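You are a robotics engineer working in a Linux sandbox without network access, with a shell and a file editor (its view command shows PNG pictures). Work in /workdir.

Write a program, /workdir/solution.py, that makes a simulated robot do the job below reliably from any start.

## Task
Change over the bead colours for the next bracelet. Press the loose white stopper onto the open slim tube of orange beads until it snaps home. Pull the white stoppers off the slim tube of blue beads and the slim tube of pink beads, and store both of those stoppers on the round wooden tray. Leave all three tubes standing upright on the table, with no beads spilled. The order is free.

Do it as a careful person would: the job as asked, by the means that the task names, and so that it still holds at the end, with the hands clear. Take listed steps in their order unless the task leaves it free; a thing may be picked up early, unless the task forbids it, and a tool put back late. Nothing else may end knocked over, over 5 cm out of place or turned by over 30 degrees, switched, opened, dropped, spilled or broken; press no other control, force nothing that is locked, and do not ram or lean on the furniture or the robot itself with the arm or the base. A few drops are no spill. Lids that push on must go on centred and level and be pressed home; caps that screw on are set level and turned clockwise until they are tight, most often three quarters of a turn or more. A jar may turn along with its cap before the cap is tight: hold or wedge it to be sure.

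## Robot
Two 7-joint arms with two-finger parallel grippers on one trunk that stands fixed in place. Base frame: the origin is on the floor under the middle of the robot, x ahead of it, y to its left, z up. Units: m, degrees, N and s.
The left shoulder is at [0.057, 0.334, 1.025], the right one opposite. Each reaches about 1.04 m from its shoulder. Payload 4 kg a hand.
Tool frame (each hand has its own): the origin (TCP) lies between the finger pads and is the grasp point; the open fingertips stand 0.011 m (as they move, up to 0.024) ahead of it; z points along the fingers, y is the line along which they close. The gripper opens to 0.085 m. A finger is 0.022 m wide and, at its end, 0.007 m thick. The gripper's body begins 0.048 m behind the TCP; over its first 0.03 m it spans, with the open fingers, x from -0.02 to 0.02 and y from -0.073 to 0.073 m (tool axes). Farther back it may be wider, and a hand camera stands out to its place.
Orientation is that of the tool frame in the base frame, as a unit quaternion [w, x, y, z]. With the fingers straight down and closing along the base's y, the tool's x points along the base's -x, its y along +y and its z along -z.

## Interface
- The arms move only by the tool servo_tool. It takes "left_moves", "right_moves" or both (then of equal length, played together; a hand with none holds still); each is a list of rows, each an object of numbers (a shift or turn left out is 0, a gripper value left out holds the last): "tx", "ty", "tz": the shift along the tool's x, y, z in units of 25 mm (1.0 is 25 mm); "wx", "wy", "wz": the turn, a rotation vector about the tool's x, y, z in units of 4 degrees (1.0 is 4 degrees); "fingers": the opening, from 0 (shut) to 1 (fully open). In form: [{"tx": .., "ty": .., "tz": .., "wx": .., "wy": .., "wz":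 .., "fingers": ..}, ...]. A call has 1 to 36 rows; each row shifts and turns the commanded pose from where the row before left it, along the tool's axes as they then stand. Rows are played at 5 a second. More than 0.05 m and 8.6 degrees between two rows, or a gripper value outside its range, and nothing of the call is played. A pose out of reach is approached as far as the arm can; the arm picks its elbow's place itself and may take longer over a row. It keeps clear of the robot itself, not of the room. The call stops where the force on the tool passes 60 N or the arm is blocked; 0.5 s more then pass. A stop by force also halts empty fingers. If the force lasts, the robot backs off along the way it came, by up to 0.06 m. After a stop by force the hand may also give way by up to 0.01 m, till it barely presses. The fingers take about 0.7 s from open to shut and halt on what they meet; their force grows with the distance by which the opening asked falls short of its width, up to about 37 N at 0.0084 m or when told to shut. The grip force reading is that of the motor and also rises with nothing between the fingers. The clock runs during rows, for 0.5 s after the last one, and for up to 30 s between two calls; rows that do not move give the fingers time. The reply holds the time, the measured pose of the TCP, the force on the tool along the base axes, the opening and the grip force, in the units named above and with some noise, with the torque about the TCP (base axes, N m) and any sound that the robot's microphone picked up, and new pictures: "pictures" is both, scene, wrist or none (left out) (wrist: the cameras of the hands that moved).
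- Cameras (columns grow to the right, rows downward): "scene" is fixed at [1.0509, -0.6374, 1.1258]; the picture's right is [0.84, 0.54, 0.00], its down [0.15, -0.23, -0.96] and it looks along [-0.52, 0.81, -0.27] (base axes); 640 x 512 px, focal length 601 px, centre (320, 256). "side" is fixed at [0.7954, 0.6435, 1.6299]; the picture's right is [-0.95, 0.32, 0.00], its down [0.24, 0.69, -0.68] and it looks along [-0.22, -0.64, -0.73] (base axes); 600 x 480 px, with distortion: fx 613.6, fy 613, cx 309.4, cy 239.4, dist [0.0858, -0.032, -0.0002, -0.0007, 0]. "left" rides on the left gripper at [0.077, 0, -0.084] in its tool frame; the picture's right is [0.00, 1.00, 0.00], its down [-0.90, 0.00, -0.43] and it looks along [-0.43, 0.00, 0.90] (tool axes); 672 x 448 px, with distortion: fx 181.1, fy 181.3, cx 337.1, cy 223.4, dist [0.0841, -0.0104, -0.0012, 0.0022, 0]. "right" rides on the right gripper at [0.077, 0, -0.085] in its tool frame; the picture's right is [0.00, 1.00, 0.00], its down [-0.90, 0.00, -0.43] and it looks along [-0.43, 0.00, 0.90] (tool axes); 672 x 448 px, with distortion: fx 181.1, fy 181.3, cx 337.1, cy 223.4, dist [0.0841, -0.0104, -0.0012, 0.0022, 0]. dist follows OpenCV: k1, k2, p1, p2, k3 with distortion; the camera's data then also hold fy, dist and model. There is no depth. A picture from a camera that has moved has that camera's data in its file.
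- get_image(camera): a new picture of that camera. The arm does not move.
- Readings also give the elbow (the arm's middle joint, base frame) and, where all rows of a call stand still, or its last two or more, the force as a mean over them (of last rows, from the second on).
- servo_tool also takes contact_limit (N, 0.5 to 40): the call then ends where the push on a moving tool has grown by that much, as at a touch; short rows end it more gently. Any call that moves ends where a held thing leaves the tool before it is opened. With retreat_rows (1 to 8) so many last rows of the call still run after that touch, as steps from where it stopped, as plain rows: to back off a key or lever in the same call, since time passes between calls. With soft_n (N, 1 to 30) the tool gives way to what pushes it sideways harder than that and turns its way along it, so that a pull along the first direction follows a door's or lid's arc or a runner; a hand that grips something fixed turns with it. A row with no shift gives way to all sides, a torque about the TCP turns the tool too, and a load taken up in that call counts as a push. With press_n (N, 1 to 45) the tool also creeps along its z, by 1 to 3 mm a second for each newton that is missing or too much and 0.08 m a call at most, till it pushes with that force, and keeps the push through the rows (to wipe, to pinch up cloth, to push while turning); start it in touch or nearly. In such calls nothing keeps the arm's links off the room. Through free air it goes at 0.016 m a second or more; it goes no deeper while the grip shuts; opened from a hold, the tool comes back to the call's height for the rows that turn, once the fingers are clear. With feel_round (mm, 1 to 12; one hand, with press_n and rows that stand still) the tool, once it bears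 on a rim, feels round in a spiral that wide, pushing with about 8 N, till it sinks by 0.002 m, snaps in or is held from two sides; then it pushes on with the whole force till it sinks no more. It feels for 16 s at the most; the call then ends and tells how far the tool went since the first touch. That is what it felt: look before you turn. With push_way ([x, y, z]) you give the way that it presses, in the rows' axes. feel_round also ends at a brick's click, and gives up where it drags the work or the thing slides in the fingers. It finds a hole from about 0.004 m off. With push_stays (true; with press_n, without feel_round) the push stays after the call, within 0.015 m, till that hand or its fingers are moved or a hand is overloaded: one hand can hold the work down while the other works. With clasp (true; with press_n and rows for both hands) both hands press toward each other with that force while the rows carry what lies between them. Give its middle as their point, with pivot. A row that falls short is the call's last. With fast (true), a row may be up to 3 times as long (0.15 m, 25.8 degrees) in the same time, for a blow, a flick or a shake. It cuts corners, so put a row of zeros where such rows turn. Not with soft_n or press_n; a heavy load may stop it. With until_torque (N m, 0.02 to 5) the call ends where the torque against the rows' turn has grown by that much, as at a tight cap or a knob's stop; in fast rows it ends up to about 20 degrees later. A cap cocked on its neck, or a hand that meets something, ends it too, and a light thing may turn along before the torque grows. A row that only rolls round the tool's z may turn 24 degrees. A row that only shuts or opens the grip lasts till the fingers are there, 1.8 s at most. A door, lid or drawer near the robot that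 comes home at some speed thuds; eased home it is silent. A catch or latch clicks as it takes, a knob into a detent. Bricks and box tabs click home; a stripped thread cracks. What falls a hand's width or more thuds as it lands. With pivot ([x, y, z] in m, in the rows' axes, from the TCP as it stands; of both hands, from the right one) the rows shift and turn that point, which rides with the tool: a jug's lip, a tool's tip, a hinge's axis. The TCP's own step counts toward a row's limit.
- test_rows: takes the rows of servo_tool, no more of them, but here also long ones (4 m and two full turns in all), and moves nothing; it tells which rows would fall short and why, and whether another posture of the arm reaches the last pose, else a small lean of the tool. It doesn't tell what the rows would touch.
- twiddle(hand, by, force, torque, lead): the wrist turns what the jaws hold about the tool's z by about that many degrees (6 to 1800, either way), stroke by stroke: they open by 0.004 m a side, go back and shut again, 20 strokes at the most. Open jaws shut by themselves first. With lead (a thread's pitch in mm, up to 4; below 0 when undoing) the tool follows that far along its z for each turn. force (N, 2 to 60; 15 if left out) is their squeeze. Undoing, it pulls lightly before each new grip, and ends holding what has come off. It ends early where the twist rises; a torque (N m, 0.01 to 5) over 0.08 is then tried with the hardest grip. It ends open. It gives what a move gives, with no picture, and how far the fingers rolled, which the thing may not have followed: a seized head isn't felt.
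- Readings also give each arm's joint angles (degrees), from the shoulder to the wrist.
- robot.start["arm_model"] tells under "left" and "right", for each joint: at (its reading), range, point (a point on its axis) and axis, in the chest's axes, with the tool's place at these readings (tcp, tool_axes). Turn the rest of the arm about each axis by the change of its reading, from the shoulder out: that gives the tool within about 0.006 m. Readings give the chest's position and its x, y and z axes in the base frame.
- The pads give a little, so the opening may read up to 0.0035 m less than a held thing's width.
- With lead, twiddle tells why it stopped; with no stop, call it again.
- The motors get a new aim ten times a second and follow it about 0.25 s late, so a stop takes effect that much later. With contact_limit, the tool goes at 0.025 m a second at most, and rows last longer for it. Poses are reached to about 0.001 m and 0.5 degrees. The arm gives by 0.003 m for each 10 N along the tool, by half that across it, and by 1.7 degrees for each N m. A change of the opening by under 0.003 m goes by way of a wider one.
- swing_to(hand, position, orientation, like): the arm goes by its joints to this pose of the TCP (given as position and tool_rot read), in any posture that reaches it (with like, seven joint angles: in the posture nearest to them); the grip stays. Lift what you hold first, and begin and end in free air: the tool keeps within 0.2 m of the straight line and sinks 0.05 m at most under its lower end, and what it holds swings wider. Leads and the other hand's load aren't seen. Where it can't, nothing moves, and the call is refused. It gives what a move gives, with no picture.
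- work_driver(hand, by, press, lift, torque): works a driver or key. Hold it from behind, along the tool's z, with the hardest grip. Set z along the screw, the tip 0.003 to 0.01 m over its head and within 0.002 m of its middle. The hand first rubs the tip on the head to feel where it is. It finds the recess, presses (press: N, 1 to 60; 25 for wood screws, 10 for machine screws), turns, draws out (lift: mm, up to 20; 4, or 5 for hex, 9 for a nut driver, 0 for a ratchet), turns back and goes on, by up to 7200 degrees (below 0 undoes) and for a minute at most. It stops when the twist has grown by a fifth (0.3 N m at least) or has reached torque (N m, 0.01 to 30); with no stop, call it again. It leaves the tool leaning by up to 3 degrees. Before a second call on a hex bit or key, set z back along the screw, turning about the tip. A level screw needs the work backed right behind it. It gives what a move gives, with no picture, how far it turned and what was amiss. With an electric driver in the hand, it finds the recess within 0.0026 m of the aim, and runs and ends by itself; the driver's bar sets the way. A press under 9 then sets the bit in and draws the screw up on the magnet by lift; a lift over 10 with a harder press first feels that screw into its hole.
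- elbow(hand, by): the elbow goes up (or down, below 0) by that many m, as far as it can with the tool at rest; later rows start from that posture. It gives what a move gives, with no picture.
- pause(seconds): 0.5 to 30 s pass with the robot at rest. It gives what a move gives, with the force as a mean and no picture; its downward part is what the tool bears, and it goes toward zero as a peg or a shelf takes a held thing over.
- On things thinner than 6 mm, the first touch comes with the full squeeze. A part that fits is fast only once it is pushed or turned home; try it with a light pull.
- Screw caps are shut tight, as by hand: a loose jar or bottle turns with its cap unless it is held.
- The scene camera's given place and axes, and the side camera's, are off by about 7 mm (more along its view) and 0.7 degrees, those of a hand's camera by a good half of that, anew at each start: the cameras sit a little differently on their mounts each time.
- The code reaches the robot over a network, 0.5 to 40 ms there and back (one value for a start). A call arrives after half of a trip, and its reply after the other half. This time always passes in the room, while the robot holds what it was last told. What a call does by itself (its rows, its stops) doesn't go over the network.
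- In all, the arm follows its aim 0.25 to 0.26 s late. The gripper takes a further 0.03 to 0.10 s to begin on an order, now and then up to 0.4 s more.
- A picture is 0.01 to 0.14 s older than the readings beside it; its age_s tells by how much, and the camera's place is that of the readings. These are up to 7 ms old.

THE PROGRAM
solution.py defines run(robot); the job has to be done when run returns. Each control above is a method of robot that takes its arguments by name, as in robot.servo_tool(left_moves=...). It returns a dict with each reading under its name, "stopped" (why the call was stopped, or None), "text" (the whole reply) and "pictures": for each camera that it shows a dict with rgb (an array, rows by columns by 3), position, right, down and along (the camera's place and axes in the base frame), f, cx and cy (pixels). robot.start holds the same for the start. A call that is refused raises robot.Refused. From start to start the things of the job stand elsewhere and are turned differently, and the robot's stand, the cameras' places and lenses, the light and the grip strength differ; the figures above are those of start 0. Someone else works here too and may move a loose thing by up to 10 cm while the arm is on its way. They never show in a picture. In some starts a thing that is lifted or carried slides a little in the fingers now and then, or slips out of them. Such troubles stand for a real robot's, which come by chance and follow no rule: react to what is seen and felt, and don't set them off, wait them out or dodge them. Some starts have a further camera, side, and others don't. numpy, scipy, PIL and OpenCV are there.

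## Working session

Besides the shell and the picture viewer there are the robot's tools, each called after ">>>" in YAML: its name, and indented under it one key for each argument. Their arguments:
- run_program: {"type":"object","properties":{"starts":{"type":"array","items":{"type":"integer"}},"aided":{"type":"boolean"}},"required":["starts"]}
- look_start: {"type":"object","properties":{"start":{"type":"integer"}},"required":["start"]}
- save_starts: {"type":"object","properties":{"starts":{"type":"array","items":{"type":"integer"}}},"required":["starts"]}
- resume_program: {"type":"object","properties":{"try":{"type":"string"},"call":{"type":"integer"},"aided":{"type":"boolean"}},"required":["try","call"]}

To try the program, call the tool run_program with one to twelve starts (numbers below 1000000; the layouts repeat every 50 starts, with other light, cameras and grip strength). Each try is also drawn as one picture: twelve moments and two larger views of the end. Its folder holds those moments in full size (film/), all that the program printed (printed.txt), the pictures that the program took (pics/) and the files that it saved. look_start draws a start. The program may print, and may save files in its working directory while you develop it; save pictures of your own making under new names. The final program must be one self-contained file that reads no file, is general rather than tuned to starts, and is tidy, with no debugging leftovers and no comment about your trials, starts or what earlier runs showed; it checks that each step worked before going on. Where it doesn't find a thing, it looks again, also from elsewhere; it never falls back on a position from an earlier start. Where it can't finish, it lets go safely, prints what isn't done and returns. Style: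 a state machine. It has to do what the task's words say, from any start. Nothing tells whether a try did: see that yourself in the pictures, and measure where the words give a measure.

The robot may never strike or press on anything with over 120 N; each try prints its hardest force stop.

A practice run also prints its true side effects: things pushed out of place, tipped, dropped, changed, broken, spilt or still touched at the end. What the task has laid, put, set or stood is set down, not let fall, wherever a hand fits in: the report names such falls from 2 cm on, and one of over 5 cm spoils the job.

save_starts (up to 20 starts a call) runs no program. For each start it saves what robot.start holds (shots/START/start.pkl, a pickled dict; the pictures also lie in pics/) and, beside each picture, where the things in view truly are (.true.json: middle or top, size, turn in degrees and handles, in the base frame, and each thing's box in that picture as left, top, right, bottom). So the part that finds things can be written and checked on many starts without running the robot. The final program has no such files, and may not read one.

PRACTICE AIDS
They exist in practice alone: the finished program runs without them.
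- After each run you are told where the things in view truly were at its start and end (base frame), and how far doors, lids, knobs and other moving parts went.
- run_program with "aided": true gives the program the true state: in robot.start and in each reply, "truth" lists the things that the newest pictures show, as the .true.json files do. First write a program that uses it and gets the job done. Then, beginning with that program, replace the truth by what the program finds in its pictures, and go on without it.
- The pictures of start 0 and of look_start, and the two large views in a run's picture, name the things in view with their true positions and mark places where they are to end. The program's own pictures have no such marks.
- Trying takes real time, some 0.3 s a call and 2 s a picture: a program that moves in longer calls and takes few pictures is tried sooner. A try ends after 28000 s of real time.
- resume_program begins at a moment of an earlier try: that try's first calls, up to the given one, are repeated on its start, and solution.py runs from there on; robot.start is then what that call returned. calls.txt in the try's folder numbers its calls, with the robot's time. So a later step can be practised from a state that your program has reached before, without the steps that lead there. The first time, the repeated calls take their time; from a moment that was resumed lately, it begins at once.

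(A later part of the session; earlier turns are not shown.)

View /workdir/dev/ends_031.png

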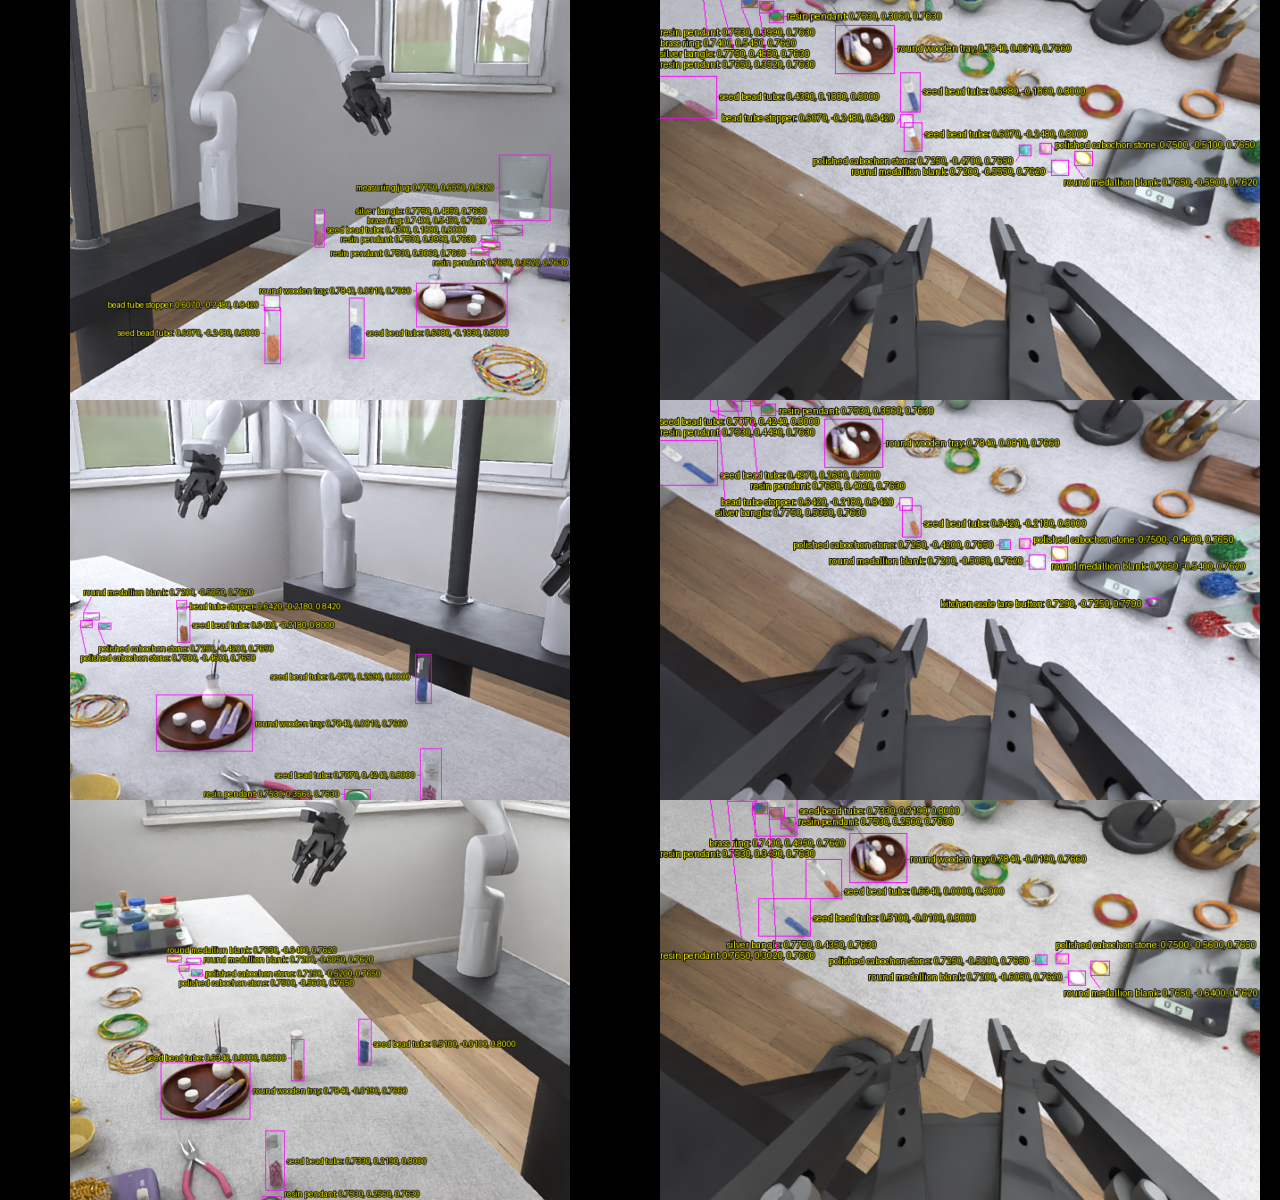

